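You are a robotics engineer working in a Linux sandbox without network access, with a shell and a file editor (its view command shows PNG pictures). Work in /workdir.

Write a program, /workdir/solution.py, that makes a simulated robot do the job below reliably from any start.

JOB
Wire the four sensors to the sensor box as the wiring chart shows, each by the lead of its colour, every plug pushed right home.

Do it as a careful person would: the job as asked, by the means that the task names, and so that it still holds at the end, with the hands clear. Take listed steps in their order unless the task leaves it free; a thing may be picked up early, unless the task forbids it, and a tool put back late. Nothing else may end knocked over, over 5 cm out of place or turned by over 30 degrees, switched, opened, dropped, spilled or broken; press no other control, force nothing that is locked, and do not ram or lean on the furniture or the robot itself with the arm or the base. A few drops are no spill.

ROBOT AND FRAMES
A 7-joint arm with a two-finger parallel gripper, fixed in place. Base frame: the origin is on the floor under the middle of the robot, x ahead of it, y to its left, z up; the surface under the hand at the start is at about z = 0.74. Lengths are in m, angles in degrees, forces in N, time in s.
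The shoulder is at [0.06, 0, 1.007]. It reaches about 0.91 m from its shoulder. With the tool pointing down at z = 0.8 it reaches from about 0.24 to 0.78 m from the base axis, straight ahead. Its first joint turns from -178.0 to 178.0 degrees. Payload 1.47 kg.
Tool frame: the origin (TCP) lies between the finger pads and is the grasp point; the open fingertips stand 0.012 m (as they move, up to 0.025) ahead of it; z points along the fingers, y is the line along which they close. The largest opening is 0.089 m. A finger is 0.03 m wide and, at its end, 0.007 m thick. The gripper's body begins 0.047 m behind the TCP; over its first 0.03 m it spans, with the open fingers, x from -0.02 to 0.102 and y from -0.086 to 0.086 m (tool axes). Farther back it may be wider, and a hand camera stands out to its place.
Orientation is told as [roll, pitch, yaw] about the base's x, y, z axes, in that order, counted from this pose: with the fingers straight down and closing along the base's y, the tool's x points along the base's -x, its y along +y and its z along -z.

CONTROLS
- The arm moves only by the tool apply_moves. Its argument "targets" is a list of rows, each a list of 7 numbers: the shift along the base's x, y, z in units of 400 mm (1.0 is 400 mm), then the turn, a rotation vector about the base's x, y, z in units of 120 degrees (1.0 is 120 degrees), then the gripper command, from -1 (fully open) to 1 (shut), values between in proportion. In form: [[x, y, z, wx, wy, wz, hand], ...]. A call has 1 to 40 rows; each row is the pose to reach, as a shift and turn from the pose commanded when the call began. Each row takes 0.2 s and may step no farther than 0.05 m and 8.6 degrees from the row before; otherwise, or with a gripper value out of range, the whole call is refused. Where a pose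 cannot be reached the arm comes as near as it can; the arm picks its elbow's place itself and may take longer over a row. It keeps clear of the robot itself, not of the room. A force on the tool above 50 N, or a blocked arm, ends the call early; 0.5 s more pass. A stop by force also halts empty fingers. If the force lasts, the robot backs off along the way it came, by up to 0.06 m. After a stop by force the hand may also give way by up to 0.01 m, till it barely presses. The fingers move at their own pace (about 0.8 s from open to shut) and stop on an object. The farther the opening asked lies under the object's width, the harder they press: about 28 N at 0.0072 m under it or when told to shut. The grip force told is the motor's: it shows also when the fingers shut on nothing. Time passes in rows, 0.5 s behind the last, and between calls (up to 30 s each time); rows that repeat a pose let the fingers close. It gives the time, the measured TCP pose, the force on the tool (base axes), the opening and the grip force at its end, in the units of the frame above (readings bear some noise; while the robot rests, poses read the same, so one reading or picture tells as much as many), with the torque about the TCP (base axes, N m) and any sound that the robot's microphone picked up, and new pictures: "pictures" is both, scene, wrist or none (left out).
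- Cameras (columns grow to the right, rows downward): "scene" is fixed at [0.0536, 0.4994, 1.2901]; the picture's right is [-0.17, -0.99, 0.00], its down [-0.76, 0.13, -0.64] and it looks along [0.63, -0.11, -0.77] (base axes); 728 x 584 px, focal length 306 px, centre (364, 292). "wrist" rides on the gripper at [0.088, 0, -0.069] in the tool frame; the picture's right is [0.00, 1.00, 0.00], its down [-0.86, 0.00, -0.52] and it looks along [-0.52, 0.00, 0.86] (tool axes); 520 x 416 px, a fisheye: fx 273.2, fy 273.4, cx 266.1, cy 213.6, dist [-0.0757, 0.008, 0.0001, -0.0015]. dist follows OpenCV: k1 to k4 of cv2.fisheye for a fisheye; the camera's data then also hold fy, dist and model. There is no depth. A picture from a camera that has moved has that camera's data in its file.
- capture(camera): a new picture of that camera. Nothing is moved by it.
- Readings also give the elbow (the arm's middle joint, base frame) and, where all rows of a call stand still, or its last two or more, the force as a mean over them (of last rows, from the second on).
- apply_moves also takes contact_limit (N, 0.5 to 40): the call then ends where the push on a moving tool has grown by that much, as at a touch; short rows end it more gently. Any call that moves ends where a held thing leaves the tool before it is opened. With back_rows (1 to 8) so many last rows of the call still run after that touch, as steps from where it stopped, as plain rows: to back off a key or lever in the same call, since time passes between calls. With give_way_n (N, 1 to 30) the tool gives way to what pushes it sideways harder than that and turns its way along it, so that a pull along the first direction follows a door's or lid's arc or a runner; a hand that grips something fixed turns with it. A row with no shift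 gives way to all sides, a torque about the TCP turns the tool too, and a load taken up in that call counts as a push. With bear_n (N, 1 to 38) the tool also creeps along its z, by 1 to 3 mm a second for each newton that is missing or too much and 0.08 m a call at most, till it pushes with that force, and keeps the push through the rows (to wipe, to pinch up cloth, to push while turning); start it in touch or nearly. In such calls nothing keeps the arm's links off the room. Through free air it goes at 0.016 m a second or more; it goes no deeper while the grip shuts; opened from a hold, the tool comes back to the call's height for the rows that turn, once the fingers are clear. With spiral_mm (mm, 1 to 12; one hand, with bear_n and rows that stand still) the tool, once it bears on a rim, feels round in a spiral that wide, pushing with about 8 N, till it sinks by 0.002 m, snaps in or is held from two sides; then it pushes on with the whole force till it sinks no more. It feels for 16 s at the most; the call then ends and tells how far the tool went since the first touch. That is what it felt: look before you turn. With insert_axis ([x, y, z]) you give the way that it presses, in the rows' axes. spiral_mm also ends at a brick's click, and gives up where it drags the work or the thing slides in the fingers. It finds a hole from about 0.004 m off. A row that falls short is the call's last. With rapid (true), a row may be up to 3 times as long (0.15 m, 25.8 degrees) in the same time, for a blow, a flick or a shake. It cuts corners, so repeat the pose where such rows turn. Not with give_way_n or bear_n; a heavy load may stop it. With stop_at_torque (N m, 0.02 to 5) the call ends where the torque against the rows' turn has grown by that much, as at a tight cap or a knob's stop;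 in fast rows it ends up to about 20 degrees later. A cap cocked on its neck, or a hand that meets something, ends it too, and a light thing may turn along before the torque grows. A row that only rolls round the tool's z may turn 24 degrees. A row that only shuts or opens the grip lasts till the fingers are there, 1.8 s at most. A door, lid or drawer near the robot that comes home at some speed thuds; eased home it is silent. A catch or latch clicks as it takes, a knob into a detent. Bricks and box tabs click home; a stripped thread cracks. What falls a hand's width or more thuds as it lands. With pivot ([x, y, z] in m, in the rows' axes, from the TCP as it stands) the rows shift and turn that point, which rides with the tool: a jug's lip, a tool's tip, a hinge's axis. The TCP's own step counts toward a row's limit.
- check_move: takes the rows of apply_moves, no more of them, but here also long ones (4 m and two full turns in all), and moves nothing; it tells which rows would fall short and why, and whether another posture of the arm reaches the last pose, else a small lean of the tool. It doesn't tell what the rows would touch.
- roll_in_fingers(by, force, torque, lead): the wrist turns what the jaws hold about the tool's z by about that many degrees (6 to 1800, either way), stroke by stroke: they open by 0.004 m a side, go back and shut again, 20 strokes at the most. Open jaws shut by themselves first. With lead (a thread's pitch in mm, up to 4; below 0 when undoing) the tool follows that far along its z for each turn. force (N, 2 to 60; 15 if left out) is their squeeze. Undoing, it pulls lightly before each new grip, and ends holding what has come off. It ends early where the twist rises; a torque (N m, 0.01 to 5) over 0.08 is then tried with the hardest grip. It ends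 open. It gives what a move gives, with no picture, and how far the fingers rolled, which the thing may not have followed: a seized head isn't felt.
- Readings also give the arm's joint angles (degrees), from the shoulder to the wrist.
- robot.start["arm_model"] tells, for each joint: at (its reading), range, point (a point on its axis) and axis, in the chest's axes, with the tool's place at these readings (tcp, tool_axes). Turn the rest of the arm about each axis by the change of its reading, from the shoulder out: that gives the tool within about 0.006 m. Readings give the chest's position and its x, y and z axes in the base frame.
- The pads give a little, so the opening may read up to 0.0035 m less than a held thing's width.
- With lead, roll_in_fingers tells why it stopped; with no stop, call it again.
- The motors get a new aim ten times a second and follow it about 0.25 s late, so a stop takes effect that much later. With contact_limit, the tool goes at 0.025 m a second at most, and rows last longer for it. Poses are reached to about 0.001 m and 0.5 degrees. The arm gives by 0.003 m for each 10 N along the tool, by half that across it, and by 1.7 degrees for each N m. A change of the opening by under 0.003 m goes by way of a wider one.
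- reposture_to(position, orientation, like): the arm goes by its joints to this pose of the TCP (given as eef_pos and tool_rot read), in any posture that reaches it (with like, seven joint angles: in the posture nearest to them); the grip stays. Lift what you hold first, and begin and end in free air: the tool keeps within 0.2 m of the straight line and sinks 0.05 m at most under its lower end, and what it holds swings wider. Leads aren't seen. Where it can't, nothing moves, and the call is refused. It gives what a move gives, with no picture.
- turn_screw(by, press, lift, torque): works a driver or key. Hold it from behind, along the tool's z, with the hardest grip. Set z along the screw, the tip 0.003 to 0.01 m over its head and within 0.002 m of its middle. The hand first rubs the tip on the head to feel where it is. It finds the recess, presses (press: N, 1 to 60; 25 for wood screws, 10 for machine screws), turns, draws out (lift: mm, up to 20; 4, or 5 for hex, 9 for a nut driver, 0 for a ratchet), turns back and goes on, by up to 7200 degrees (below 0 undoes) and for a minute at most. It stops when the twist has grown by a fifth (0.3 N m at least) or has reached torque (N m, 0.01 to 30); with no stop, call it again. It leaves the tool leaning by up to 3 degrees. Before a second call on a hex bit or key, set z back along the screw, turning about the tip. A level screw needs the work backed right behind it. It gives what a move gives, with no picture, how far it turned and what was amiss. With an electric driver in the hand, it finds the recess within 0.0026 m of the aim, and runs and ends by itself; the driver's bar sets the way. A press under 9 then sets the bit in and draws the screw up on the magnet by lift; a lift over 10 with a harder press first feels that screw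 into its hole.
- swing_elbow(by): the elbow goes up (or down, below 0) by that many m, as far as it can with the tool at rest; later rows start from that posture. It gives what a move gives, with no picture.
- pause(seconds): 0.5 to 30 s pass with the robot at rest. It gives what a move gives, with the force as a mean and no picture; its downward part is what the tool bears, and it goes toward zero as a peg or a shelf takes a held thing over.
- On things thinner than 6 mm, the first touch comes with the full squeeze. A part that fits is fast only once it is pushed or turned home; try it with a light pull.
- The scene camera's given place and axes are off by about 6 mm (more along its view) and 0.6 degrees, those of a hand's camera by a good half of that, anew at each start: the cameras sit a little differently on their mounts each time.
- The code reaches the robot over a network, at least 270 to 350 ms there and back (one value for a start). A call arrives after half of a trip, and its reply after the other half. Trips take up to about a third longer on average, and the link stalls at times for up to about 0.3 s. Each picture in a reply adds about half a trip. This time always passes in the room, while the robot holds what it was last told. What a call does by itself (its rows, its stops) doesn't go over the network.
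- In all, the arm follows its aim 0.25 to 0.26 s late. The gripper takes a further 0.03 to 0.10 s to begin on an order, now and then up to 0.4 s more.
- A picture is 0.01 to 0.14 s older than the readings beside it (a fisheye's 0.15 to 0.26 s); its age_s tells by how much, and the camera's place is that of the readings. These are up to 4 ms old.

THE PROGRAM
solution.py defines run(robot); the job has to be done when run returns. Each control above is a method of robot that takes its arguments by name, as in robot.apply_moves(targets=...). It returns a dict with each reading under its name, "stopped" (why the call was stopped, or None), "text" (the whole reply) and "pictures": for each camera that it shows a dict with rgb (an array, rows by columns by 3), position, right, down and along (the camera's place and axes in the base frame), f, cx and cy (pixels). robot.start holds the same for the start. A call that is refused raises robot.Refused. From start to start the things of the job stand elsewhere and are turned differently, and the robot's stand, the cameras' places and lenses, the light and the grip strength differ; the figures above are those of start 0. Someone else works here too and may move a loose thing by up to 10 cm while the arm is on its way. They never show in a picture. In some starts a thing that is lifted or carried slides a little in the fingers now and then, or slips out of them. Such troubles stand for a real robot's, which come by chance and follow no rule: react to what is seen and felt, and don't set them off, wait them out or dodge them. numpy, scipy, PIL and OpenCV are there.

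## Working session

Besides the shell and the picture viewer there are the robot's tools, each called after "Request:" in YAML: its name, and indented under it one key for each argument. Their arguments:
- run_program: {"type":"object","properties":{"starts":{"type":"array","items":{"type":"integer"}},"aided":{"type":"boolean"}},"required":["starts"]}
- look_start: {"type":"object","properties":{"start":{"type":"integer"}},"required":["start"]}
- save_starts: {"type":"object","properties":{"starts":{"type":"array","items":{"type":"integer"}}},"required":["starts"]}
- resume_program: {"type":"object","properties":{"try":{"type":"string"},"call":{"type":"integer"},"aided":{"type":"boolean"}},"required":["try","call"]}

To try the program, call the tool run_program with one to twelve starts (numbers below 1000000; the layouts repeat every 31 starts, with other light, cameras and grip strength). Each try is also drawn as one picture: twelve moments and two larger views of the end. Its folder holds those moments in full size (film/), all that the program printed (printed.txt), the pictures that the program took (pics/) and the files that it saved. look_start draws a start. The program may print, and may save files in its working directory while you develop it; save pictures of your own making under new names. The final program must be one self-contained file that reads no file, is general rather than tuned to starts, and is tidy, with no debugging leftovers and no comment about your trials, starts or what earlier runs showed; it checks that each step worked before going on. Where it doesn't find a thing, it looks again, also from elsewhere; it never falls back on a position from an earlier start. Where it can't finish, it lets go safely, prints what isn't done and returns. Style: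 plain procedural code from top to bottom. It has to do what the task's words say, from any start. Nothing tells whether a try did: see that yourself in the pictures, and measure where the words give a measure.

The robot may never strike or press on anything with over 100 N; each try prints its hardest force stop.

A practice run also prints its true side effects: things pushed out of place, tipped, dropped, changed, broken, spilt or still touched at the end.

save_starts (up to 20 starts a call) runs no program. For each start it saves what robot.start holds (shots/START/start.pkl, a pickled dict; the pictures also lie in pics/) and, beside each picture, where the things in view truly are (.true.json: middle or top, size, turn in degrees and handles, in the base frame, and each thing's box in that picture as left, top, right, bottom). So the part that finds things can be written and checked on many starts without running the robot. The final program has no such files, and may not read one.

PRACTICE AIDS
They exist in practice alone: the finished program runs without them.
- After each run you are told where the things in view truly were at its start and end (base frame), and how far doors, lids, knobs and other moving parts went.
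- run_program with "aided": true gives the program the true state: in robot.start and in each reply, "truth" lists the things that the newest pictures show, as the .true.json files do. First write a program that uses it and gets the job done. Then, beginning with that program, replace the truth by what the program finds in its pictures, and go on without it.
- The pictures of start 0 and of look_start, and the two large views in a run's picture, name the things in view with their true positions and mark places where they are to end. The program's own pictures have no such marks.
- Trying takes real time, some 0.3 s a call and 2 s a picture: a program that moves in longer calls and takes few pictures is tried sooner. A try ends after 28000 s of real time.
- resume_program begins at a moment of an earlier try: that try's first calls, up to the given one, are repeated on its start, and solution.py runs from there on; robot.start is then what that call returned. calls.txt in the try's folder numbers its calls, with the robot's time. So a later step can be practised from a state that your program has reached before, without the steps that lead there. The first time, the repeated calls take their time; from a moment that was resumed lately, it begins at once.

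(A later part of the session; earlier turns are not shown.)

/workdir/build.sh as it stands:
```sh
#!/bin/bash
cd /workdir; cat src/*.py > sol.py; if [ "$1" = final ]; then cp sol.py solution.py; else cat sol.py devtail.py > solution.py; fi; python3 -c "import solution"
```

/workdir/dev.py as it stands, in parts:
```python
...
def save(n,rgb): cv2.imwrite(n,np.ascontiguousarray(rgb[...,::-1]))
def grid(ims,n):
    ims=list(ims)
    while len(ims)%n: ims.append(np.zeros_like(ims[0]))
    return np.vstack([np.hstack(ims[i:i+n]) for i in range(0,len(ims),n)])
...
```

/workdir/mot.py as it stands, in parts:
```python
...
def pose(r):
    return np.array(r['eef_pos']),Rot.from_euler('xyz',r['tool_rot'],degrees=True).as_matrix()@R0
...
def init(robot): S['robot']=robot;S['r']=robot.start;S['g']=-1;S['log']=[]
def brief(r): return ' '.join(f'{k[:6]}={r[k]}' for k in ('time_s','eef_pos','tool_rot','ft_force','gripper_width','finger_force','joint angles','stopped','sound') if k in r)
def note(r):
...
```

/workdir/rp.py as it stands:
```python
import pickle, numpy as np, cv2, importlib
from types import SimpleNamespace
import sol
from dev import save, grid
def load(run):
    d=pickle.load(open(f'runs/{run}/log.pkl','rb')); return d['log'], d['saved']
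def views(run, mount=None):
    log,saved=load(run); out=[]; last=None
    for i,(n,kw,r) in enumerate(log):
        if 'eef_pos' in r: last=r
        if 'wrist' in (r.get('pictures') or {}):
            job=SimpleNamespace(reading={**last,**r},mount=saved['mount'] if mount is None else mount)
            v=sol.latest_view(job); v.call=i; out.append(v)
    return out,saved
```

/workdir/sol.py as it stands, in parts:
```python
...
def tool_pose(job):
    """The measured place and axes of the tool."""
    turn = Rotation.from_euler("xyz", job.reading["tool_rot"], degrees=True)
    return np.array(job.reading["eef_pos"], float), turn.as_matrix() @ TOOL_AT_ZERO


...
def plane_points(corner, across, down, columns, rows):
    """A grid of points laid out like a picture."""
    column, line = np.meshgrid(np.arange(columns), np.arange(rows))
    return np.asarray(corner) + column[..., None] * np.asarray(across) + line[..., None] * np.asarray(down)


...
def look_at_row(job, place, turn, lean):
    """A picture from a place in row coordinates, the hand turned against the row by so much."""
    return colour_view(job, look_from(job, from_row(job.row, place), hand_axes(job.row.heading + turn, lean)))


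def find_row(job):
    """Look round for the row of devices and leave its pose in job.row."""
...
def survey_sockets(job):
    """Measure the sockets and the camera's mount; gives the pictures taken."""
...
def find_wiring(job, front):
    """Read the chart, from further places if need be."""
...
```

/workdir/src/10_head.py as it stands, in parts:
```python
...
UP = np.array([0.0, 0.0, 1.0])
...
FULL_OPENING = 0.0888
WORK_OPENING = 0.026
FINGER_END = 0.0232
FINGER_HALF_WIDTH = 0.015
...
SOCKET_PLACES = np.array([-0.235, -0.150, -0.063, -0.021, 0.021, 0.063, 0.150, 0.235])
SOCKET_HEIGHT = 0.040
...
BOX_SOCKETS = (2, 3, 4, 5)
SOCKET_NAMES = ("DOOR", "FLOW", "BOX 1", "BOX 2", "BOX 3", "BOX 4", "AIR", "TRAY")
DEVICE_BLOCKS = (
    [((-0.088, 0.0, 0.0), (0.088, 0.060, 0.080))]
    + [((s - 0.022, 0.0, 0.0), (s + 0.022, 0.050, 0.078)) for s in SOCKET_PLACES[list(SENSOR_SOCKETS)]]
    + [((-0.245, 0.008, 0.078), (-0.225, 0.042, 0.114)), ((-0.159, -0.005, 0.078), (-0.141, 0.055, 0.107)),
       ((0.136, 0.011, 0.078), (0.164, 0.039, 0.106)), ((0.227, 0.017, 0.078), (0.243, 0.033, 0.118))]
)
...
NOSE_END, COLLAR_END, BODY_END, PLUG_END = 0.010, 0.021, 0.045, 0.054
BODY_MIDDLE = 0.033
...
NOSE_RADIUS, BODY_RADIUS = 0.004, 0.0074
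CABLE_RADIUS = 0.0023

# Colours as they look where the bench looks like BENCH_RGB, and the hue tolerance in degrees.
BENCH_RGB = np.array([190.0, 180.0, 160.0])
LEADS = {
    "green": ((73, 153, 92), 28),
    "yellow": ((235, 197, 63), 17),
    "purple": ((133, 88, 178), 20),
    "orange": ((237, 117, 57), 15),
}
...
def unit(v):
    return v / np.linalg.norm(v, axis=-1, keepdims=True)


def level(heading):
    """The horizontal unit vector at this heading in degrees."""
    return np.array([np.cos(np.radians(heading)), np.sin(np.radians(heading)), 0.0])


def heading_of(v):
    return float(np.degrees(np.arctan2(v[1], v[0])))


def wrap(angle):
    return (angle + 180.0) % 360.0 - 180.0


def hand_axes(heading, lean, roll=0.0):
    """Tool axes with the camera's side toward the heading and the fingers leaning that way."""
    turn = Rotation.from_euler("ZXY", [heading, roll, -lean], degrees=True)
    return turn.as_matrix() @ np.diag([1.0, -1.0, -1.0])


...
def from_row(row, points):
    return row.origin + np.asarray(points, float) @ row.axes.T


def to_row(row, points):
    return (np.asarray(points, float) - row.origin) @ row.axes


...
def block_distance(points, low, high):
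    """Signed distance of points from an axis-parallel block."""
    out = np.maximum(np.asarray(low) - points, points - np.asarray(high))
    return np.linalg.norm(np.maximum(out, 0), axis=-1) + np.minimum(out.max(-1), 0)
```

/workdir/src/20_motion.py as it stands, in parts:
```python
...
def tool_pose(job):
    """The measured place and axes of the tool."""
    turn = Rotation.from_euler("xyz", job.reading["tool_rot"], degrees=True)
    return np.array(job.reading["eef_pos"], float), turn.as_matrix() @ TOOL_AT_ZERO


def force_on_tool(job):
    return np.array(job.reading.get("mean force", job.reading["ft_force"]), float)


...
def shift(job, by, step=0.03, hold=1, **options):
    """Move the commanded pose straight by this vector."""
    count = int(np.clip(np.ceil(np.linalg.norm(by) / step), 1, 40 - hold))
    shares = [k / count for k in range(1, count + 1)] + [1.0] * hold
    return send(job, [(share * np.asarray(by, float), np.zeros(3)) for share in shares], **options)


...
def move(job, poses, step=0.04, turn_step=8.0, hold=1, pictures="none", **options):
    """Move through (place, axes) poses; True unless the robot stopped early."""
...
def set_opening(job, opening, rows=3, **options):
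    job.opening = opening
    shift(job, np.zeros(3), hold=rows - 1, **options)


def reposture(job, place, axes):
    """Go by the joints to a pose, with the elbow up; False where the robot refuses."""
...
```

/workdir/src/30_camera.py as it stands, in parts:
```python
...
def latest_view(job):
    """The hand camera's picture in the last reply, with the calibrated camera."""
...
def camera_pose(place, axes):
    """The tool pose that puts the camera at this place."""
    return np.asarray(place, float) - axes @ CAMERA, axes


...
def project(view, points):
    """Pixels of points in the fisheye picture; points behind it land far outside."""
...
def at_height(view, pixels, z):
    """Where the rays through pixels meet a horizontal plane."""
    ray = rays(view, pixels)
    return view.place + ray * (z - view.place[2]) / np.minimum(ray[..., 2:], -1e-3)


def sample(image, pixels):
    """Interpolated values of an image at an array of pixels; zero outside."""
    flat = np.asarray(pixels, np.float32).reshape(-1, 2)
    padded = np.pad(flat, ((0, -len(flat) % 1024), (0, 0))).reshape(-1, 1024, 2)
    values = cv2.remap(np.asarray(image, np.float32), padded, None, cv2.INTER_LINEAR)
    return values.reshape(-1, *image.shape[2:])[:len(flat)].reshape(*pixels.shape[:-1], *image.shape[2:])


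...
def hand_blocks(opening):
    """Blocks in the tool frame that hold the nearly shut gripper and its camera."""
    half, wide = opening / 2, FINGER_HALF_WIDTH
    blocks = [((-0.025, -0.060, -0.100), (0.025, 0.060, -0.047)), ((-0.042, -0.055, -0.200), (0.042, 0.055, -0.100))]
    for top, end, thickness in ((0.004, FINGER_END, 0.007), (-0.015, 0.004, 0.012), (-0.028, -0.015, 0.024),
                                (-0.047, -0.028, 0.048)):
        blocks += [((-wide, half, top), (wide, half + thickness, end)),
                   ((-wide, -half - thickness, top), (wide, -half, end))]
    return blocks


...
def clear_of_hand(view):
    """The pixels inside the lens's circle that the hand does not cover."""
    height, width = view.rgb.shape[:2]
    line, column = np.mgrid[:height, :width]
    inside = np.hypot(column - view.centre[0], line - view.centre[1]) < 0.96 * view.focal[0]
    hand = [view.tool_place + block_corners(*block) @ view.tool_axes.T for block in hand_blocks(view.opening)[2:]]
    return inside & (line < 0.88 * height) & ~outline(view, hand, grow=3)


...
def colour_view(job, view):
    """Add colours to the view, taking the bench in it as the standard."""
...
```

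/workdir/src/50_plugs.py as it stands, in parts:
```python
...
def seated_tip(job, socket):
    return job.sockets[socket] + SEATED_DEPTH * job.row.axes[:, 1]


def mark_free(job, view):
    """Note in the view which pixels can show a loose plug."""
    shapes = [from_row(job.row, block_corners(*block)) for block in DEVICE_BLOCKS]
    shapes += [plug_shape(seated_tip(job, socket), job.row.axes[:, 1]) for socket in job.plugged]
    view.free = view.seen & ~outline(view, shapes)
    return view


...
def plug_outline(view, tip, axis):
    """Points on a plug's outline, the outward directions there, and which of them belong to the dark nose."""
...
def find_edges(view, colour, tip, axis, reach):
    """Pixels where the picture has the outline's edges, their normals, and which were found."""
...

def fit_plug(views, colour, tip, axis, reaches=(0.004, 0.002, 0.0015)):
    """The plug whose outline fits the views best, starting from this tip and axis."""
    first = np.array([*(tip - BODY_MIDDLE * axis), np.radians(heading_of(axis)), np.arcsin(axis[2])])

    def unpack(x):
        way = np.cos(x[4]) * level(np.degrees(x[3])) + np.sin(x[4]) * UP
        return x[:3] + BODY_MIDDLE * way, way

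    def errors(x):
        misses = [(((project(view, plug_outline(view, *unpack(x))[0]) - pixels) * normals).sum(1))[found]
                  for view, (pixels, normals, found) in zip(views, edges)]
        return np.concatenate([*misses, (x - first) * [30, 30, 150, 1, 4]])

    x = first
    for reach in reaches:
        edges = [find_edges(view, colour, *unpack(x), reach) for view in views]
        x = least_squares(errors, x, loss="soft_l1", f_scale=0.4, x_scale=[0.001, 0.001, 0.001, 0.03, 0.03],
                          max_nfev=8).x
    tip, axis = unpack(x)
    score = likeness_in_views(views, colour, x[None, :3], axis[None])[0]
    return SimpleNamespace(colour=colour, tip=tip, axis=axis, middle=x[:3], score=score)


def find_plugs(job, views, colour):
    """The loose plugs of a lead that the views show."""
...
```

```bash
cd /workdir && python3 - <<'EOF'
s=open('src/50_plugs.py').read()
s=s.replace('''def fit_plug(views, colour, tip, axis, reaches=(0.004, 0.002, 0.0015)):
    """The plug whose outline fits the views best, starting from this tip and axis."""
''','''def fit_plug(views, colour, tip, axis, firmness=1):
    """The plug whose outline fits the views best; firmness holds it to the given height and slope."""
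''').replace("(x - first) * [30, 30, 150, 1, 4]","(x - first) * [30, 30, 150 * firmness, 1, 4 * firmness]").replace("for reach in reaches:","for reach in (0.004, 0.002, 0.0015):")
s+='''

def find_cable(job, views, colour):
    """Points in space at which the views agree that they show this lead."""
    heights, found = np.arange(0.002, 0.066, 0.002), []
    for view in views:
        pixels = np.argwhere(view.shows[colour] * view.free > 0.45)[:, ::-1]
        local = to_row(job.row, at_height(view, pixels, job.row.origin[2]))
        pixels = pixels[(np.abs(local[:, 0]) < 0.42) & (np.abs(local[:, 1] + 0.17) < 0.21)]
        if len(pixels) == 0:
            continue
        points = at_height(view, pixels[:, None], job.row.origin[2] + heights[:, None])
        support = [sample(np.where(other.free, np.minimum(other.shows[colour], 0.7), 0.4), project(other, points))
                   for other in views if other is not view]
        support = np.min(support, axis=0) + np.mean(support, axis=0) - 2 * heights
        found.append(points[np.arange(len(points)), support.argmax(1)][support.max(1) > 0.85])
    points = np.concatenate(found + [np.zeros((0, 3))])
    _, first, counts = np.unique(np.round(points / 0.003), axis=0, return_index=True, return_counts=True)
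    return points[first[counts > 1]]


def look_over_bench(job):
    """Three pictures of the bench, and the loose plugs and the cables in them."""
    views = []
    job.opening = WORK_OPENING
    go_by_joints(job, *camera_pose(from_row(job.row, (0, -0.2, 0.30)), hand_axes(job.row.heading, 20)))
    for place, lean in (((-0.13, -0.19, 0.30), 20), ((0.0, -0.08, 0.32), 8), ((0.13, -0.19, 0.30), 20)):
        views.append(mark_free(job, look_at_row(job, place, 0, lean)))
    return SimpleNamespace(views=views, plugs=[plug for colour in LEADS for plug in find_plugs(job, views, colour)],
                           cables={colour: find_cable(job, views, colour) for colour in LEADS})
'''
open('src/50_plugs.py','w').write(s)
s=open('src/20_motion.py').read()
s+='''

def go_by_joints(job, place, axes):
    if not reposture(job, place, axes):
        move(job, [(place, axes)])


def turn_between(first, second, place):
    """The turn from one heading of the hand to another that the wrist can make near this place."""
    bearing = heading_of(place)
    return wrap(second - bearing) - wrap(first - bearing)


def settle(job, place, axes, within=0.0004):
    """Correct the small error left after a move."""
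    move(job, [(place, axes)], hold=2)
    for _ in range(3):
        error = place - tool_pose(job)[0]
        if np.linalg.norm(error) > within:
            shift(job, error, hold=1)
'''
open('src/20_motion.py','w').write(s)
s=open('src/10_head.py').read()
s=s.replace('''CABLE_RADIUS = 0.0023
''','''CABLE_RADIUS = 0.0023
LYING_HEIGHT = 0.0076

# The lowest corner of the fingers grips this far behind the tip and under the axis.
GRIP_BACK, GRIP_UNDER = 0.043, 0.006
CARRY_HEIGHT = 0.080
''')
open('src/10_head.py','w').write(s)
s=open('src/30_camera.py').read()
s=s.replace('''    blocks = [((-0.025, -0.060, -0.100), (0.025, 0.060, -0.047)), ((-0.042, -0.055, -0.200), (0.042, 0.055, -0.100))]
''','''    blocks = [((-0.025, -0.060, -0.100), (0.025, 0.060, -0.047)), ((-0.042, -0.055, -0.200), (0.042, 0.055, -0.100)),
              ((0.025, -0.030, -0.100), (0.102, 0.030, -0.047))]
''').replace("hand_blocks(view.opening)[2:]","hand_blocks(view.opening)[3:]")
open('src/30_camera.py','w').write(s)
EOF
cat > src/60_plan.py <<'EOF'


# ---------------------------------------------------------- choosing grips

def plug_skin(tip, axis):
    """Points on a plug's surface."""
    side = unit(np.cross(axis, UP))
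    angles = np.arange(5)[:, None] * np.pi / 4
    ring = np.cos(angles) * side + np.sin(angles) * np.cross(side, axis)
    return np.concatenate([tip - back * axis + ring * (BODY_RADIUS if NOSE_END < back < BODY_END else NOSE_RADIUS)
                           for back in np.arange(0, PLUG_END, 0.004)])


def fixed_points(job):
    """Points on the devices and on the plugs that sit in them."""
    parts = [plug_skin(seated_tip(job, socket), job.row.axes[:, 1]) for socket in job.plugged]
    for low, high in DEVICE_BLOCKS:
        spans = [np.linspace(a, b, int((b - a) / 0.005) + 2) for a, b in zip(low, high)]
        points = np.stack(np.meshgrid(*spans), -1).reshape(-1, 3)
        parts.append(from_row(job.row, points[block_distance(points, low, high) > -1e-6]))
    return np.concatenate(parts)


def clearances(points, place, axes, opening):
    """How far each point is from the hand at this pose."""
    local = (points - place) @ axes
    return np.min([block_distance(local, *block) for block in hand_blocks(opening)], axis=0)


def crowding(points, place, axes, opening):
    """How much of these loose things the fingers would land on or shut on."""
    local = (points - place) @ axes
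    between = ((-FINGER_HALF_WIDTH, -opening / 2, -0.047), (FINGER_HALF_WIDTH, opening / 2, FINGER_END))
    gaps = np.minimum(clearances(points, place, axes, opening), block_distance(local, *between))
    return float(np.clip(1 - gaps / 0.002, 0, 1).sum())


def lies_flat(job, plug):
    return plug.middle[2] - job.row.origin[2] < LYING_HEIGHT + 0.0018 and abs(plug.axis[2]) < 0.16


def grip_pose(plug, lean, turn):
    """The tool's pose for gripping a plug's body, with the camera over its nose."""
    pitch = np.degrees(np.arcsin(plug.axis[2]))
    axes = hand_axes(heading_of(plug.axis) + turn, lean + pitch)
    along, up = lean_axes(lean)
    middle = [-FINGER_HALF_WIDTH, 0, FINGER_END] + GRIP_UNDER * up + (GRIP_BACK - BODY_MIDDLE) * along
    return plug.middle - axes @ middle, axes


def lean_axes(lean):
    """A level plug's axis and the upward direction, in the frame of a hand that leans so much."""
    sin, cos = np.sin(np.radians(lean)), np.cos(np.radians(lean))
    return np.array([cos, 0, sin]), np.array([sin, 0, -cos])


def levelled(job, plug):
    """The plug, set exactly on the bench if it lies about flat."""
    if not lies_flat(job, plug):
        return plug
    middle, axis = np.array([*plug.middle[:2], job.row.origin[2] + LYING_HEIGHT]), level(heading_of(plug.axis))
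    return SimpleNamespace(**{**vars(plug), "middle": middle, "axis": axis, "tip": middle + BODY_MIDDLE * axis})


def loose_points(scene, plug):
    """Points on the cables and the loose plugs, without this plug."""
    parts = [plug_skin(other.tip, other.axis) for other in scene.plugs if other is not plug]
    for colour, points in scene.cables.items():
        if plug is not None and colour == plug.colour:
            back = np.clip((plug.tip - points) @ plug.axis, 0, PLUG_END + 0.015)
            points = points[np.linalg.norm(points - plug.tip + back[:, None] * plug.axis, axis=1) > 0.016]
        parts.append(points)
    return np.concatenate(parts)


def plan_grip(job, scene, plug):
    """The cheapest way to grip a plug, or None where the hand has no room."""
    fixed, loose = fixed_points(job), loose_points(scene, plug)
    fixed = fixed[np.linalg.norm(fixed - plug.middle, axis=1) < 0.2]
    loose = loose[np.linalg.norm(loose - plug.middle, axis=1) < 0.1]
    grips = []
    for lean in (20, 30):
        for turn in (0, -12, 12):
            opening = WORK_OPENING + 0.003 * bool(turn)
            place, axes = grip_pose(levelled(job, plug), lean, turn)
            room = clearances(fixed, place, axes, opening).min(initial=1)
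            if room > 0.003 and abs(wrap(heading_of(axes[:, 0]) - heading_of(place))) < 169:
                cost = 0.5 * crowding(loose, place, axes, opening) + abs(turn) / 8 + (lean - 20) / 10
                grips.append(SimpleNamespace(plug=plug, lean=lean, turn=turn, opening=opening, cost=cost))
    return min(grips, key=lambda grip: grip.cost, default=None)


def socket_for(job, scene, plug):
    """The socket for this plug, such that the lead does not cross itself."""
    left, right = sorted(job.wiring[plug.colour])
    if left in job.plugged or right in job.plugged:
        return right if left in job.plugged else left
    others = [other for other in scene.plugs if other.colour == plug.colour and other is not plug]
    partner = others[0].middle if others else job.sockets[left]
    return right if np.cross(plug.axis, partner - plug.middle)[2] > 0 else left


def choose_grip(job, scene):
    """The next plug to take: first that of a half-done lead, then those of long spans."""
    ranked = []
    for plug in scene.plugs:
        grip = plan_grip(job, scene, plug)
        print("  ", plug.colour, (to_row(job.row, plug.middle) * 1000).round(), round(wrap(heading_of(plug.axis) - job.row.heading)), None if grip is None else round(grip.cost, 1)) if job.verbose else 0
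        if grip is None or grip.cost > 6:
            continue
        grip.socket = socket_for(job, scene, plug)
        span = np.ptp(SOCKET_PLACES[list(job.wiring[plug.colour])])
        rank = grip.cost - 40 * span - 20 * (plug.colour in job.plugged.values()) + 2 * (grip.socket in BOX_SOCKETS)
        ranked.append((rank, grip))
    return min(ranked, key=lambda entry: entry[0], default=(0, None))[1]
EOF
cat > src/70_act.py <<'EOF'


# --------------------------------------------------- gripping and plugging

def see_nose(view, tip, axis):
    """The tip of the plug in the fingers and its nose's seeming radius, or None."""
    side = unit(np.cross(axis, view.place - tip))
    slides = np.arange(-0.010, 0.0251, 0.0005)

    def brightness(spots):
        points = np.array([tip + (slides[:, None] + a / 1000) * axis + b / 1000 * side for a, b in spots])
        return sample(np.minimum(view.bright, 0.6), project(view, points)).mean(0)

    contrast = (brightness([(2, -2), (2, 2), (-2, -6.5), (-2, 6.5), (-5, -6.5), (-5, 6.5)])
                - brightness([(-1.5, -2), (-1.5, 2), (-5, -2.5), (-5, 2.5)]))
    if contrast.max() < 0.17:
        return None
    tip = tip + slides[contrast.argmax()] * axis
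    for _ in range(2):
        points, outward, of_nose = plug_outline(view, tip, axis)
        pixels, normals, found = find_edges(view, "green", tip, axis, 0.002)
        here = project(view, points)
        misses = ((pixels - here) * normals).sum(1) / ((project(view, points + 0.001 * outward) - here) * normals).sum(1)
        groups = [misses[found & of_nose & (outward @ way > 0.9)] / 1000 for way in (axis, side, -side)]
        if min(len(group) for group in groups) == 0:
            return None
        ahead, right, left = (np.median(group) for group in groups)
        tip = tip + ahead * axis + (right - left) / 2 * side
    return tip, NOSE_RADIUS + (right + left) / 2


def hand_view(job, view):
    view = colour_view(job, view)
    view.free = np.ones_like(view.seen)
    return view


def let_go(job, opening=WORK_OPENING):
    """Open the fingers and rise clear of the devices."""
    set_opening(job, opening, rows=4)
    place, axes = tool_pose(job)
    shift(job, -0.012 * axes[:, 2], step=0.006, hold=0, contact_limit=8)
    shift(job, (job.row.origin[2] + 0.17 - place[2]) * UP)


def pick_up(job, scene, grip):
    """Grip a plug; gives how it sits in the fingers, or None with the hand empty."""
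    plug = levelled(job, grip.plug)
    place, axes = grip_pose(plug, grip.lean, grip.turn)
    go_by_joints(job, place + 0.15 * UP, axes)
    job.opening = grip.opening
    move(job, [(place + 0.06 * UP, axes)], hold=3, pictures="wrist")
    view = mark_free(job, colour_view(job, latest_view(job)))
    plug = levelled(job, fit_plug([*scene.views, view], plug.colour, plug.tip, plug.axis))
    plug = levelled(job, fit_plug([view], plug.colour, plug.tip, plug.axis, firmness=100))
    print("   hover", round(plug.score, 2), ((plug.middle - grip.plug.middle) * 1000).round(1), round(np.degrees(plug.axis[2]))) if job.verbose else 0
    if plug.score < 0.5 or np.linalg.norm(plug.middle - grip.plug.middle) > 0.005:
        shift(job, 0.09 * UP)
        return None
    place, axes = grip_pose(plug, grip.lean, grip.turn)
    move(job, [(place + 0.025 * UP, axes)], hold=2)
    move(job, [(place, axes)], step=0.005, contact_limit=4)
    short = tool_pose(job)[0][2] - place[2]
    if short > 0.004:
        print("   short", short)
        let_go(job, grip.opening)
        return None
    set_opening(job, 0.0, rows=5, pictures="wrist")
    view = hand_view(job, latest_view(job))
    axis = view.tool_axes @ lean_axes(grip.lean)[0]
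    nose = see_nose(view, plug.middle + BODY_MIDDLE * axis, axis)
    print("   grip", round(short * 1000, 1), view.opening, None if nose is None else (((nose[0] - plug.tip) * 1000).round(1), round(nose[1] * 1000, 2))) if job.verbose else 0
    if not 0.012 < view.opening < 0.0172:
        let_go(job, grip.opening)
        return None
    tip, radius = nose or (plug.middle + BODY_MIDDLE * axis, None)
    return SimpleNamespace(colour=plug.colour, lean=grip.lean, radius=radius,
                           tip=(tip - view.tool_place) @ view.tool_axes)


def holding_pose(held, tip, heading):
    """The tool's pose that puts the held plug's tip here, level and pointing this way."""
    axes = hand_axes(heading, held.lean)
    return tip - axes @ held.tip, axes


def carry(job, held, tip, heading, **options):
    """Lift the held plug and take it to a place; False where something holds it back."""
    place, axes = tool_pose(job)
    start, start_heading = place + axes @ held.tip, heading_of(axes[:, 0])
    turn = turn_between(start_heading, heading, place)
    goal = holding_pose(held, tip, heading)[0]
    poses = []
    for share, rise in ((0.0, 0.3), (0.1, 0.8), (0.25, 1), (0.5, 1), (0.75, 1), (1, 1)):
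        between = place + share * (goal - place)
        between[2] = place[2] + rise * (goal[2] - place[2])
        poses.append((between, hand_axes(start_heading + share * turn, held.lean)))
    return move(job, poses, step=0.02, hold=3, contact_limit=6, **options)


def tip_offset(job, held, socket):
    """Where the held plug's tip is from a socket's mouth, in row coordinates."""
    place, axes = tool_pose(job)
    return (place + axes @ held.tip - job.sockets[socket]) @ job.row.axes


def find_hole(job, held, socket):
    """Try the nose on the socket, lightly and from the middle outward, till it goes in."""
    ahead = job.row.axes[:, 1]
    for across, up in ((0, 0), (0, 2.2), (0, -2.2), (1.6, 0), (-1.6, 0), (0, 4.4), (0, -4.4)):
        tip = job.sockets[socket] + job.row.axes @ [across, -4, up] / 1000
        settle(job, *holding_pose(held, tip, job.row.heading))
        shift(job, 0.0095 * ahead, step=0.001, contact_limit=4)
        offset = tip_offset(job, held, socket)
        print("   peck", across, up, (offset * 1000).round(1)) if job.verbose or across or up else 0
        if offset[1] > 0.0022:
            return True
        shift(job, -0.003 * ahead)
    return False


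def push_home(job, held, socket):
    """Push the plug in till it bottoms, and try it with a light pull."""
    ahead = job.row.axes[:, 1]
    job.snapped = False
    for _ in range(10):
        shift(job, 0.003 * ahead, step=0.001, hold=2)
        push = -force_on_tool(job) @ ahead
        print("   push", round(push, 1), (tip_offset(job, held, socket) * 1000).round(1), job.snapped) if job.verbose else 0
        if push > (20 if job.snapped else 30):
            break
    return job.snapped


def plug_in(job, held, socket):
    """Take the held plug to its socket and push it home."""
    ahead, mouth = job.row.axes[:, 1], job.sockets[socket]
    stand_off = mouth - 0.05 * ahead + (CARRY_HEIGHT - SOCKET_HEIGHT) * UP
    if not carry(job, held, stand_off, job.row.heading, pictures="wrist"):
        print("   carry stopped", job.reading["stopped"])
        return False
    view = hand_view(job, latest_view(job))
    nose = see_nose(view, view.tool_place + view.tool_axes @ held.tip, view.tool_axes @ lean_axes(held.lean)[0])
    if nose is not None:
        tip = (nose[0] - view.tool_place) @ view.tool_axes
        print("   nose", ((tip - held.tip) * 1000).round(1), round(nose[1] * 1000, 2), view.opening) if job.verbose else 0
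        held.tip = tip
    else:
        print("   no nose", view.opening)
    move(job, [holding_pose(held, mouth - 0.008 * ahead, job.row.heading)], step=0.01, contact_limit=6)
    return find_hole(job, held, socket) and push_home(job, held, socket)
EOF
cat > src/90_run.py <<'EOF'


def run(robot):
    job = SimpleNamespace(robot=robot, reading=robot.start, opening=FULL_OPENING, snapped=False, mount=np.zeros(6),
                          plugged={}, verbose=True)
    find_row(job)
    views = survey_sockets(job)
    job.robot.saved = dict(row=job.row, mount=job.mount, sockets=job.sockets)
    job.wiring = find_wiring(job, views[0])
    for _ in range(9):
        scene = look_over_bench(job)
        job.verbose = False
        grip = choose_grip(job, scene)
        job.verbose = True
        if grip is None:
            choose_grip(job, scene)
            break
        print(grip.plug.colour, SOCKET_NAMES[grip.socket], (to_row(job.row, grip.plug.middle) * 1000).round(), round(wrap(heading_of(grip.plug.axis) - job.row.heading)), round(grip.cost, 1), job.reading["time_s"])
        held = pick_up(job, scene, grip)
        if held is None:
            continue
        if plug_in(job, held, grip.socket):
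            job.plugged[grip.socket] = held.colour
            shift(job, -0.004 * job.row.axes[:, 1])
        let_go(job)
EOF
./build.sh
```

```text
(no output)
```

Request:
run_program:
  starts: [0]

```text
start 0: the program ran to its end; ended at 580 s after 248 calls; force stops 0; side effects: none; picture: runs/009_start0/film.png
truly, at the start (base frame, m): green lead middle [0.638, 0.274, 0.743]; green plug middle [0.515, 0.307, 0.747], turned -114.0 degrees; green plug middle [0.532, 0.349, 0.747], turned 65.0 degrees; yellow lead middle [0.503, 0.276, 0.743]; yellow plug middle [0.416, 0.348, 0.747], turned -121.0 degrees; yellow plug middle [0.438, 0.389, 0.747], turned 63.0 degrees; purple lead middle [0.193, 0.463, 0.743]; purple plug middle [0.295, 0.386, 0.747], turned -116.0 degrees; purple plug middle [0.315, 0.427, 0.747], turned -116.0 degrees; orange lead middle [0.324, 0.586, 0.743]; orange plug middle [0.383, 0.473, 0.747], turned -152.0 degrees; orange plug middle [0.421, 0.5, 0.747], turned -145.0 degrees
truly, at the end (base frame, m): green lead middle [0.344, 0.445, 0.754]; green plug middle [0.317, 0.619, 0.748], turned 1.0 degrees; green plug middle [0.494, 0.45, 0.779], turned 36.0 degrees; yellow lead middle [0.299, 0.482, 0.76]; yellow plug middle [0.373, 0.571, 0.778], turned 110.0 degrees; yellow plug middle [0.434, 0.509, 0.778], turned 125.0 degrees; purple lead middle [0.226, 0.445, 0.743]; purple plug middle [0.308, 0.359, 0.748], turned -126.0 degrees; purple plug middle [0.329, 0.365, 0.748], turned -136.0 degrees; orange lead middle [0.479, 0.316, 0.759]; orange plug middle [0.645, 0.299, 0.779], turned -92.0 degrees; orange plug middle [0.465, 0.48, 0.78], turned 138.0 degrees; blue case middle [0.714, 0.113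, 0.748], turned -42.0 degrees; orange case middle [0.799, 0.198, 0.748], turned -49.0 degrees
truly, parts that move: brown mailer left inner wall turns from 90 (shut) to 0 (open) degrees: -0 at the start, -0 to -0 on the way, -0 at the end; brown mailer left wall top turns from 90 (shut) to 0 (open) degrees: -0 at the start, -0 to -0 on the way, -0 at the end
9 0.0148
   peck 0 0 [-0.4  2.4  0.6]
   push 5.0 [0.1 3.4 0.6] False
   push 8.6 [ 0.2  4.4 -0.6] False
   push 12.3 [ 0.   5.7 -1.8] False
   push 9.9 [-0.1  8.8 -2. ] True
   push 14.2 [ 0.3  9.5 -1.8] True
   push 20.4 [ 0.3  9.7 -1.8] True
orange BOX 2 [-47. -50.   8.] 38 0.0 208.2
   hover 0.91 [-0.8  0.1 -0.4] 0
   grip 0.5 0.0149 (array([-0.2, -0. ,  0.2]), np.float64(3.98))
   nose [-0.1 -0.1 -0. ] 3.95 0.0149
   peck 0 0 [-0.2 -0.1 -0.1]
   peck 0 2.2 [-0.4  2.6  1. ]
   push 4.6 [-0.   3.4  0.9] False
   push 8.4 [-0.2  4.4  0.9] False
   push 13.5 [-0.3  5.9  0.5] False
   push 11.4 [-0.7  9.5  0.5] True
   push 16.8 [-0.4  9.8 -0.8] True
   push 21.9 [-0.4  9.9 -1.3] True
green DOOR [ 143. -100.    8.] 109 1.5 274.8
   hover 0.91 [ 0.2 -0.5 -0. ] 0
   grip -0.3 0.015 (array([ 0.3, -0.4, -0.1]), np.float64(3.94))
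   nose [-0.1 -0.1 -0. ] 4.04 0.0149
   peck 0 0 [-0.   2.  -0.1]
   peck 0 2.2 [-0.4 -0.9  1.1]
   peck 0 -2.2 [ 0.2 -0.7 -3.2]
   peck 1.6 0 [ 1.8 -0.7 -0.8]
   peck -1.6 0 [-2.3 -0.9 -0.5]
   peck 0 4.4 [ 0.5 -0.8  3.8]
   peck 0 -4.4 [-0.2 -0.8 -5.3]
green BOX 3 [ 45. -50.  12.] -38 0.0 391.1
   hover 0.87 [-0.   0.1 -0.2] -11
   grip -0.6 0.0148 None
   nose [-0.9 -0.  -0.3] 3.95 0.0148
   peck 0 0 [-0.1  2.3 -0.2]
   push 4.5 [-0.1  3.2 -0.1] False
   push 8.6 [ 0.1  4.5 -0.5] False
   push 11.8 [ 0.2  5.5 -1.8] False
   push 12.2 [ 0.   7.9 -2.4] False
   push 15.1 [ 0.3  9.4 -2.5] True
   push 21.3 [ 0.2  9.5 -2.8] True
yellow FLOW [  53. -126.   10.] 100 1.6 450.4
   hover 0.92 [-0.1 -0.5 -0. ] 3
   grip -0.6 0.0148 (array([ 0.3, -0.5, -0.1]), np.float64(4.01))
   nose [ 0.2 -0.2  0.1] 3.9 0.0148
   peck 0 0 [0.6 2.2 0.5]
   push 4.8 [0.7 3.1 0.3] False
   push 8.1 [ 0.2  4.3 -0.6] False
   push 11.2 [ 0.1  5.4 -2.3] False
   push 14.4 [-0.1  7.  -3.7] False
   push 14.7 [-0.1  9.5 -3.3] True
   push 19.2 [-0.1  9.6 -3.6] True
   push 25.6 [-0.2  9.8 -4.2] True
yellow BOX 1 [ 55. -44.   8.] -3 2.5 519.5
   hover 0.9 [-0.3  0.3 -0.1] 0
   grip 0.0 0.0147 (array([-0.6, -0.4,  0. ]), np.float64(4.02))
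   nose [-0.2 -0.1 -0.1] 3.9 0.0147
   peck 0 0 [ 0.1  2.3 -0. ]
   push 3.1 [ 0.1  2.2 -0.1] False
   push 7.8 [-0.1  4.1 -1.1] False
   push 10.3 [-0.   5.1 -2.6] False
   push 14.5 [-0.1  5.7 -4. ] False
   push 17.0 [-0.   6.5 -5.5] False
   push 19.3 [-0.1  8.6 -5.7] False
   push 23.6 [-0.   9.7 -6.4] True
   green [-218.  -26.    7.] 47 None
   purple [ -52. -213.    8.] -78 24.2
   purple [ -41. -193.    8.] -89 39.6
cpu 33
```

```bash
cd /workdir && cat >> rp.py <<'EOF'
def top(view,row,cell=0.00125,z=0.005):
    g=sol.plane_points(sol.from_row(row,[-0.33,0.04,z]),cell*row.axes[:,0],-cell*row.axes[:,1],int(0.68/cell),int(0.35/cell))
    return sol.sample(view.rgb,sol.project(view,g))
def tops(run,pick=None,cols=3,out='v/a.png',cell=0.00125):
    V,sv=views(run); row=sv['row']; ims=[]
    for v in V:
        if np.linalg.norm(sol.to_row(row,v.given_place)-[0,-0.08,0.32])<0.01:
            im=top(v,row,cell); im=np.clip(im*170/np.median(im),0,255).astype(np.uint8); cv2.putText(im,f'{run} {len(ims)} c{v.call}',(5,im.shape[0]-6),0,0.5,(255,255,0),1); ims.append(im)
    if pick is not None: ims=[ims[i] for i in pick if -len(ims)<=i<len(ims)]
    if out: save(out,grid(ims,cols))
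    return ims
EOF
python3 -c "
from rp import *
tops('009_start0')"; head -30 runs/009_start0/printed.txt
```

```text
orange TRAY [-80. -77.   7.] -99 0.0 46.6
   hover 0.91 [-0.  -0.4  0.4] 0
   grip -0.3 0.0149 (array([0.4, 1.6, 0.2]), np.float64(4.0))
   nose [-0.4  0.5 -0.1] 3.97 0.0149
   peck 0 0 [ 0.   1.7 -0.2]
   peck 0 2.2 [ 0.2 -0.1  1.2]
   peck 0 -2.2 [ 0.6 -0.4 -2.2]
   peck 1.6 0 [ 1.8 -0.1 -0.3]
   peck -1.6 0 [-1.3 -0.1 -1.2]
   peck 0 4.4 [ 0.2 -0.3  3.5]
   peck 0 -4.4 [ 0.  -0.3 -4. ]
orange TRAY [237. -39.   9.] -43 0.1 151.5
   hover 0.88 [ 0.1  0.4 -1.4] 0
   grip -0.6 0.0148 None
   nose [-1.2  0.7 -0.4] 3.9 0.0148
   peck 0 0 [-0.4  2.4  0.6]
   push 5.0 [0.1 3.4 0.6] False
   push 8.6 [ 0.2  4.4 -0.6] False
   push 12.3 [ 0.   5.7 -1.8] False
   push 9.9 [-0.1  8.8 -2. ] True
   push 14.2 [ 0.3  9.5 -1.8] True
   push 20.4 [ 0.3  9.7 -1.8] True
orange BOX 2 [-47. -50.   8.] 38 0.0 208.2
   hover 0.91 [-0.8  0.1 -0.4] 0
   grip 0.5 0.0149 (array([-0.2, -0. ,  0.2]), np.float64(3.98))
   nose [-0.1 -0.1 -0. ] 3.95 0.0149
   peck 0 0 [-0.2 -0.1 -0.1]
   peck 0 2.2 [-0.4  2.6  1. ]
   push 4.6 [-0.   3.4  0.9] False
   push 8.4 [-0.2  4.4  0.9] False
```

View /workdir/v/a.png

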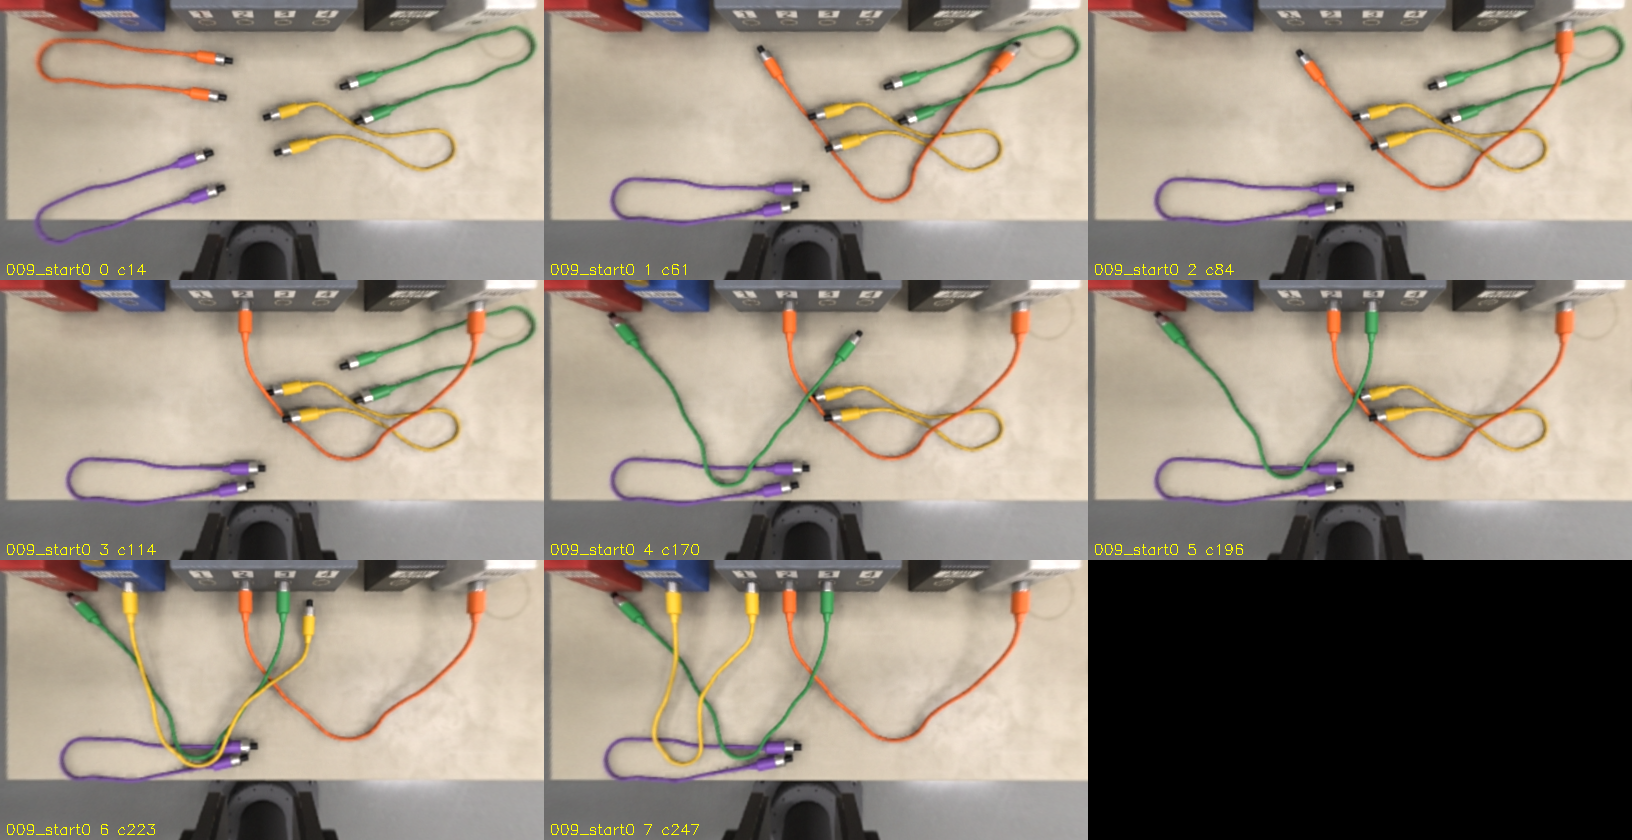

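```bash
cd /workdir && cat > t.py <<'EOF'
from rp import *
from sol import *
log,sv=load('009_start0'); row=sv['row']
for i,(n,kw,r) in list(enumerate(log))[228:246]:
    p,a=tool_pose(SimpleNamespace(reading=r))
    print(i,n[:5],r['time_s'],(to_row(row,p)*1000).round(1),r['tool_rot'],(force_on_tool(SimpleNamespace(reading=r))@row.axes).round(1),r['torque'],np.round(r['joint angles']).astype(int),r.get('heard',''))
V,sv=views('009_start0')
job=SimpleNamespace(row=row,bench_rgb=None,sockets=sv['sockets'],plugged={7:'orange',3:'orange',4:'green',1:'yellow',2:'yellow'})
vs=[mark_free(job,colour_view(job,v)) for v in V[-3:]]
import matplotlib; matplotlib.use('Agg'); import matplotlib.pyplot as plt
f,ax=plt.subplots(3,1,figsize=(12,12))
for c in LEADS:
    P=to_row(row,find_cable(job,vs,c)); ax[0].scatter(P[:,0],P[:,1],c=c,s=4); ax[1].scatter(P[:,0],P[:,1],c=P[:,2],s=4,vmin=0,vmax=0.05); ax[2].scatter(P[:,1],P[:,2],c=c,s=4); print(len(P))
for a in ax: a.set_aspect('equal')
plt.tight_layout(); plt.savefig('v/a.png',dpi=80)
EOF
python3 t.py
```

```text
228 apply 530.4 [ 53.3 -51.4  29.2] [0.0, 30.0, -138.2] [-0.3  0.3 -0.2] [0.01, -0.01, -0.02] [ 43  31  -3 125 -20  -7  20] 
229 apply 532.6 [ 53.3 -51.5  29.1] [0.0, 30.0, -138.2] [-0.  -0.1 -0.2] [0.02, -0.02, 0.02] [ 43  31  -3 125 -20  -7  20] 
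230 apply 541.3 [-62.8 -89.6 100.3] [0.0, 30.0, -135.2] [ 0.1  0.1 -0.3] [-0.01, -0.04, 0.01] [ 63  16 -11 132 -28   3  36] 
231 apply 545.0 [-63.6 -47.5  61.3] [-0.1, 30.0, -135.2] [ 0.1  0.2 -0.7] [-0.01, 0.03, -0.02] [ 60  28  -9 123 -26   0  35] 
232 apply 546.4 [-63.1 -44.2  61.2] [0.0, 30.0, -135.2] [-0.3  0.3 -0.3] [0.04, 0.01, 0.0] [ 60  28  -8 122 -26   1  34] 
233 apply 549.3 [-63.  -37.5  61.2] [0.0, 29.9, -135.1] [-0.2  0.1 -0.6] [-0.01, -0.02, 0.04] [ 59  29  -7 120 -26   2  34] 
234 apply 551.2 [-62.9 -37.5  61.4] [0.0, 29.6, -135.0] [-1.  -3.1  0.2] [-0.03, 0.08, 0.04] [ 58  29  -6 120 -25   2  33] 
235 apply 553.0 [-63.2 -35.5  60.5] [0.0, 29.4, -135.1] [-0.3 -7.8  1.4] [-0.09, 0.1, 0.02] [ 58  29  -6 119 -25   3  33] 
236 apply 555.0 [-63.2 -34.4  59.2] [0.0, 29.1, -135.1] [ -0.4 -10.3   1. ] [-0.13, 0.11, 0.01] [ 57  30  -6 119 -25   3  33] 
237 apply 556.8 [-63.3 -33.7  58. ] [0.1, 28.8, -135.1] [ -0.5 -14.5   1.2] [-0.22, 0.18, 0.0] [ 57  30  -5 119 -25   4  32] 
238 apply 558.8 [-63.3 -32.7  56.8] [0.2, 28.4, -135.1] [  0.5 -17.    1.8] [-0.2, 0.18, 0.02] [ 56  30  -5 118 -24   4  32] 
239 apply 560.7 [-63.3 -30.6  56.7] [0.2, 28.3, -135.0] [  0.7 -19.3   1.8] [-0.26, 0.27, 0.02] [ 56  30  -4 118 -24   4  32] 
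240 apply 562.6 [-63.3 -29.3  56.2] [0.2, 27.9, -135.1] [  0.7 -23.6   3.2] [-0.34, 0.36, -0.02] [ 55  31  -3 117 -24   5  31] snap
241 apply 563.8 [-63.2 -29.4  56.3] [0.1, 28.3, -135.0] [  0.  -15.    0.4] [-0.26, 0.28, -0.05] [ 56  31  -4 117 -24   4  32] 
242 apply 566.1 [-63.1 -29.4  55.4] [0.1, 28.2, -135.0] [ 0.2 -0.3  0.1] [-0.02, 0.01, -0.02] [ 56  31  -4 117 -24   5  32] 
243 apply 567.6 [-62.9 -27.2  71.8] [0.0, 29.7, -135.1] [ 0.9 -0.2 -0.8] [-0.01, 0.01, 0.02] [ 56  29  -4 118 -24   4  32] 
244 apply 569.5 [-62.5 -27.9 187.9] [0.0, 29.7, -135.1] [-0.1 -0.6  0.7] [0.01, 0.02, -0.03] [ 49  15   5 116 -16  20  23] 
245 repos 571.5 [   0.3 -259.3  205.2] [0.1, 20.4, -134.9] [0.2 0.4 0.4] [0.0, 0.03, 0.02] [ 56 -29  -6 155  -8  34  12] Traceback (most recent call last):
  File "/workdir/t.py", line 10, in <module>
    import matplotlib; matplotlib.use('Agg'); import matplotlib.pyplot as plt
    ^^^^^^^^^^^^^^^^^
ModuleNotFoundError: No module named 'matplotlib'
```

View /workdir/v/a.png

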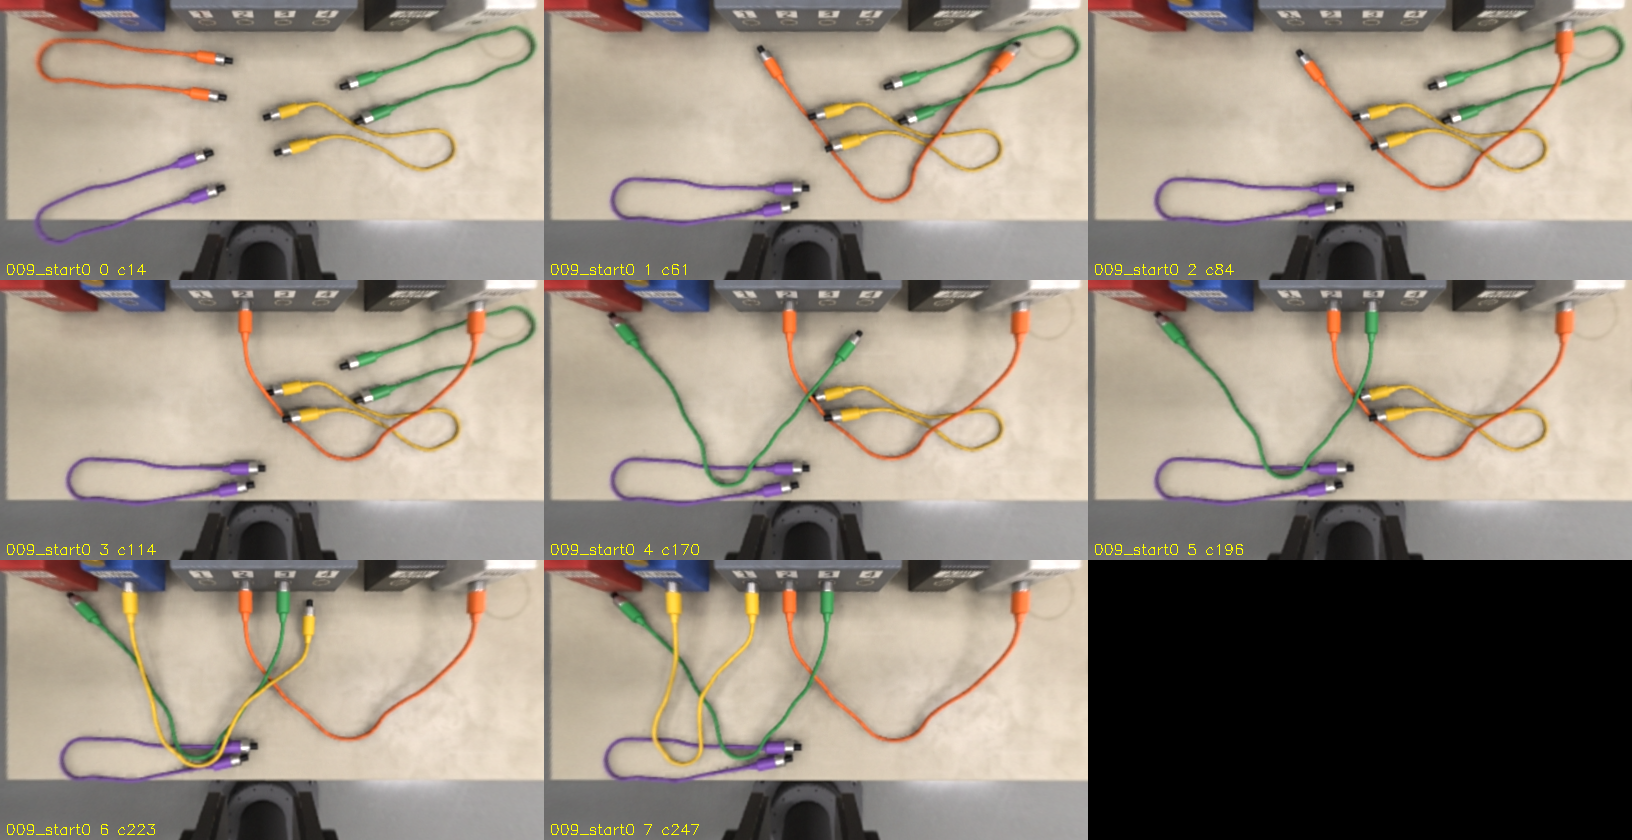

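```bash
cd /workdir && cat >> rp.py <<'EOF'
def draw_cloud(row,cables,plugs=(),cell=0.00125):
    im=np.full((int(0.35/cell),int(0.68/cell),3),255,np.uint8); h=im.copy()
    for c,P in cables.items():
        for p in sol.to_row(row,P):
            q=(int((p[0]+0.33)/cell),int((0.04-p[1])/cell))
            cv2.circle(im,q,1,sol.LEADS[c][0],-1)
            col=cv2.applyColorMap(np.uint8([[min(255,max(0,p[2]/0.05*255))]]),cv2.COLORMAP_JET)[0,0][::-1]
            cv2.circle(h,q,1,tuple(int(x) for x in col),-1)
    for pl in plugs:
        a,b=[(int((p[0]+0.33)/cell),int((0.04-p[1])/cell)) for p in sol.to_row(row,[pl.tip-0.054*pl.axis,pl.tip])]
        cv2.arrowedLine(im,a,b,(0,0,0),1)
    return im,h
EOF
cat > t.py <<'EOF'
from rp import *
from sol import *
V,sv=views('009_start0'); row=sv['row']
ims=[]
for call,plugged in ((247,{7:'orange',3:'orange',4:'green',1:'yellow',2:'yellow'}),(114,{7:'orange',3:'orange'}),(14,{})):
    job=SimpleNamespace(row=row,bench_rgb=None,sockets=sv['sockets'],plugged=plugged)
    vs=[mark_free(job,colour_view(job,v)) for v in V if abs(v.call-call)<=1]
    ims+=[top(vs[1],row).astype(np.uint8),*draw_cloud(row,{c:find_cable(job,vs,c) for c in LEADS},[p for c in LEADS for p in find_plugs(job,vs,c)])]
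save('v/a.png',grid(ims,3))
EOF
python3 t.py
```

```text
(no output)
```

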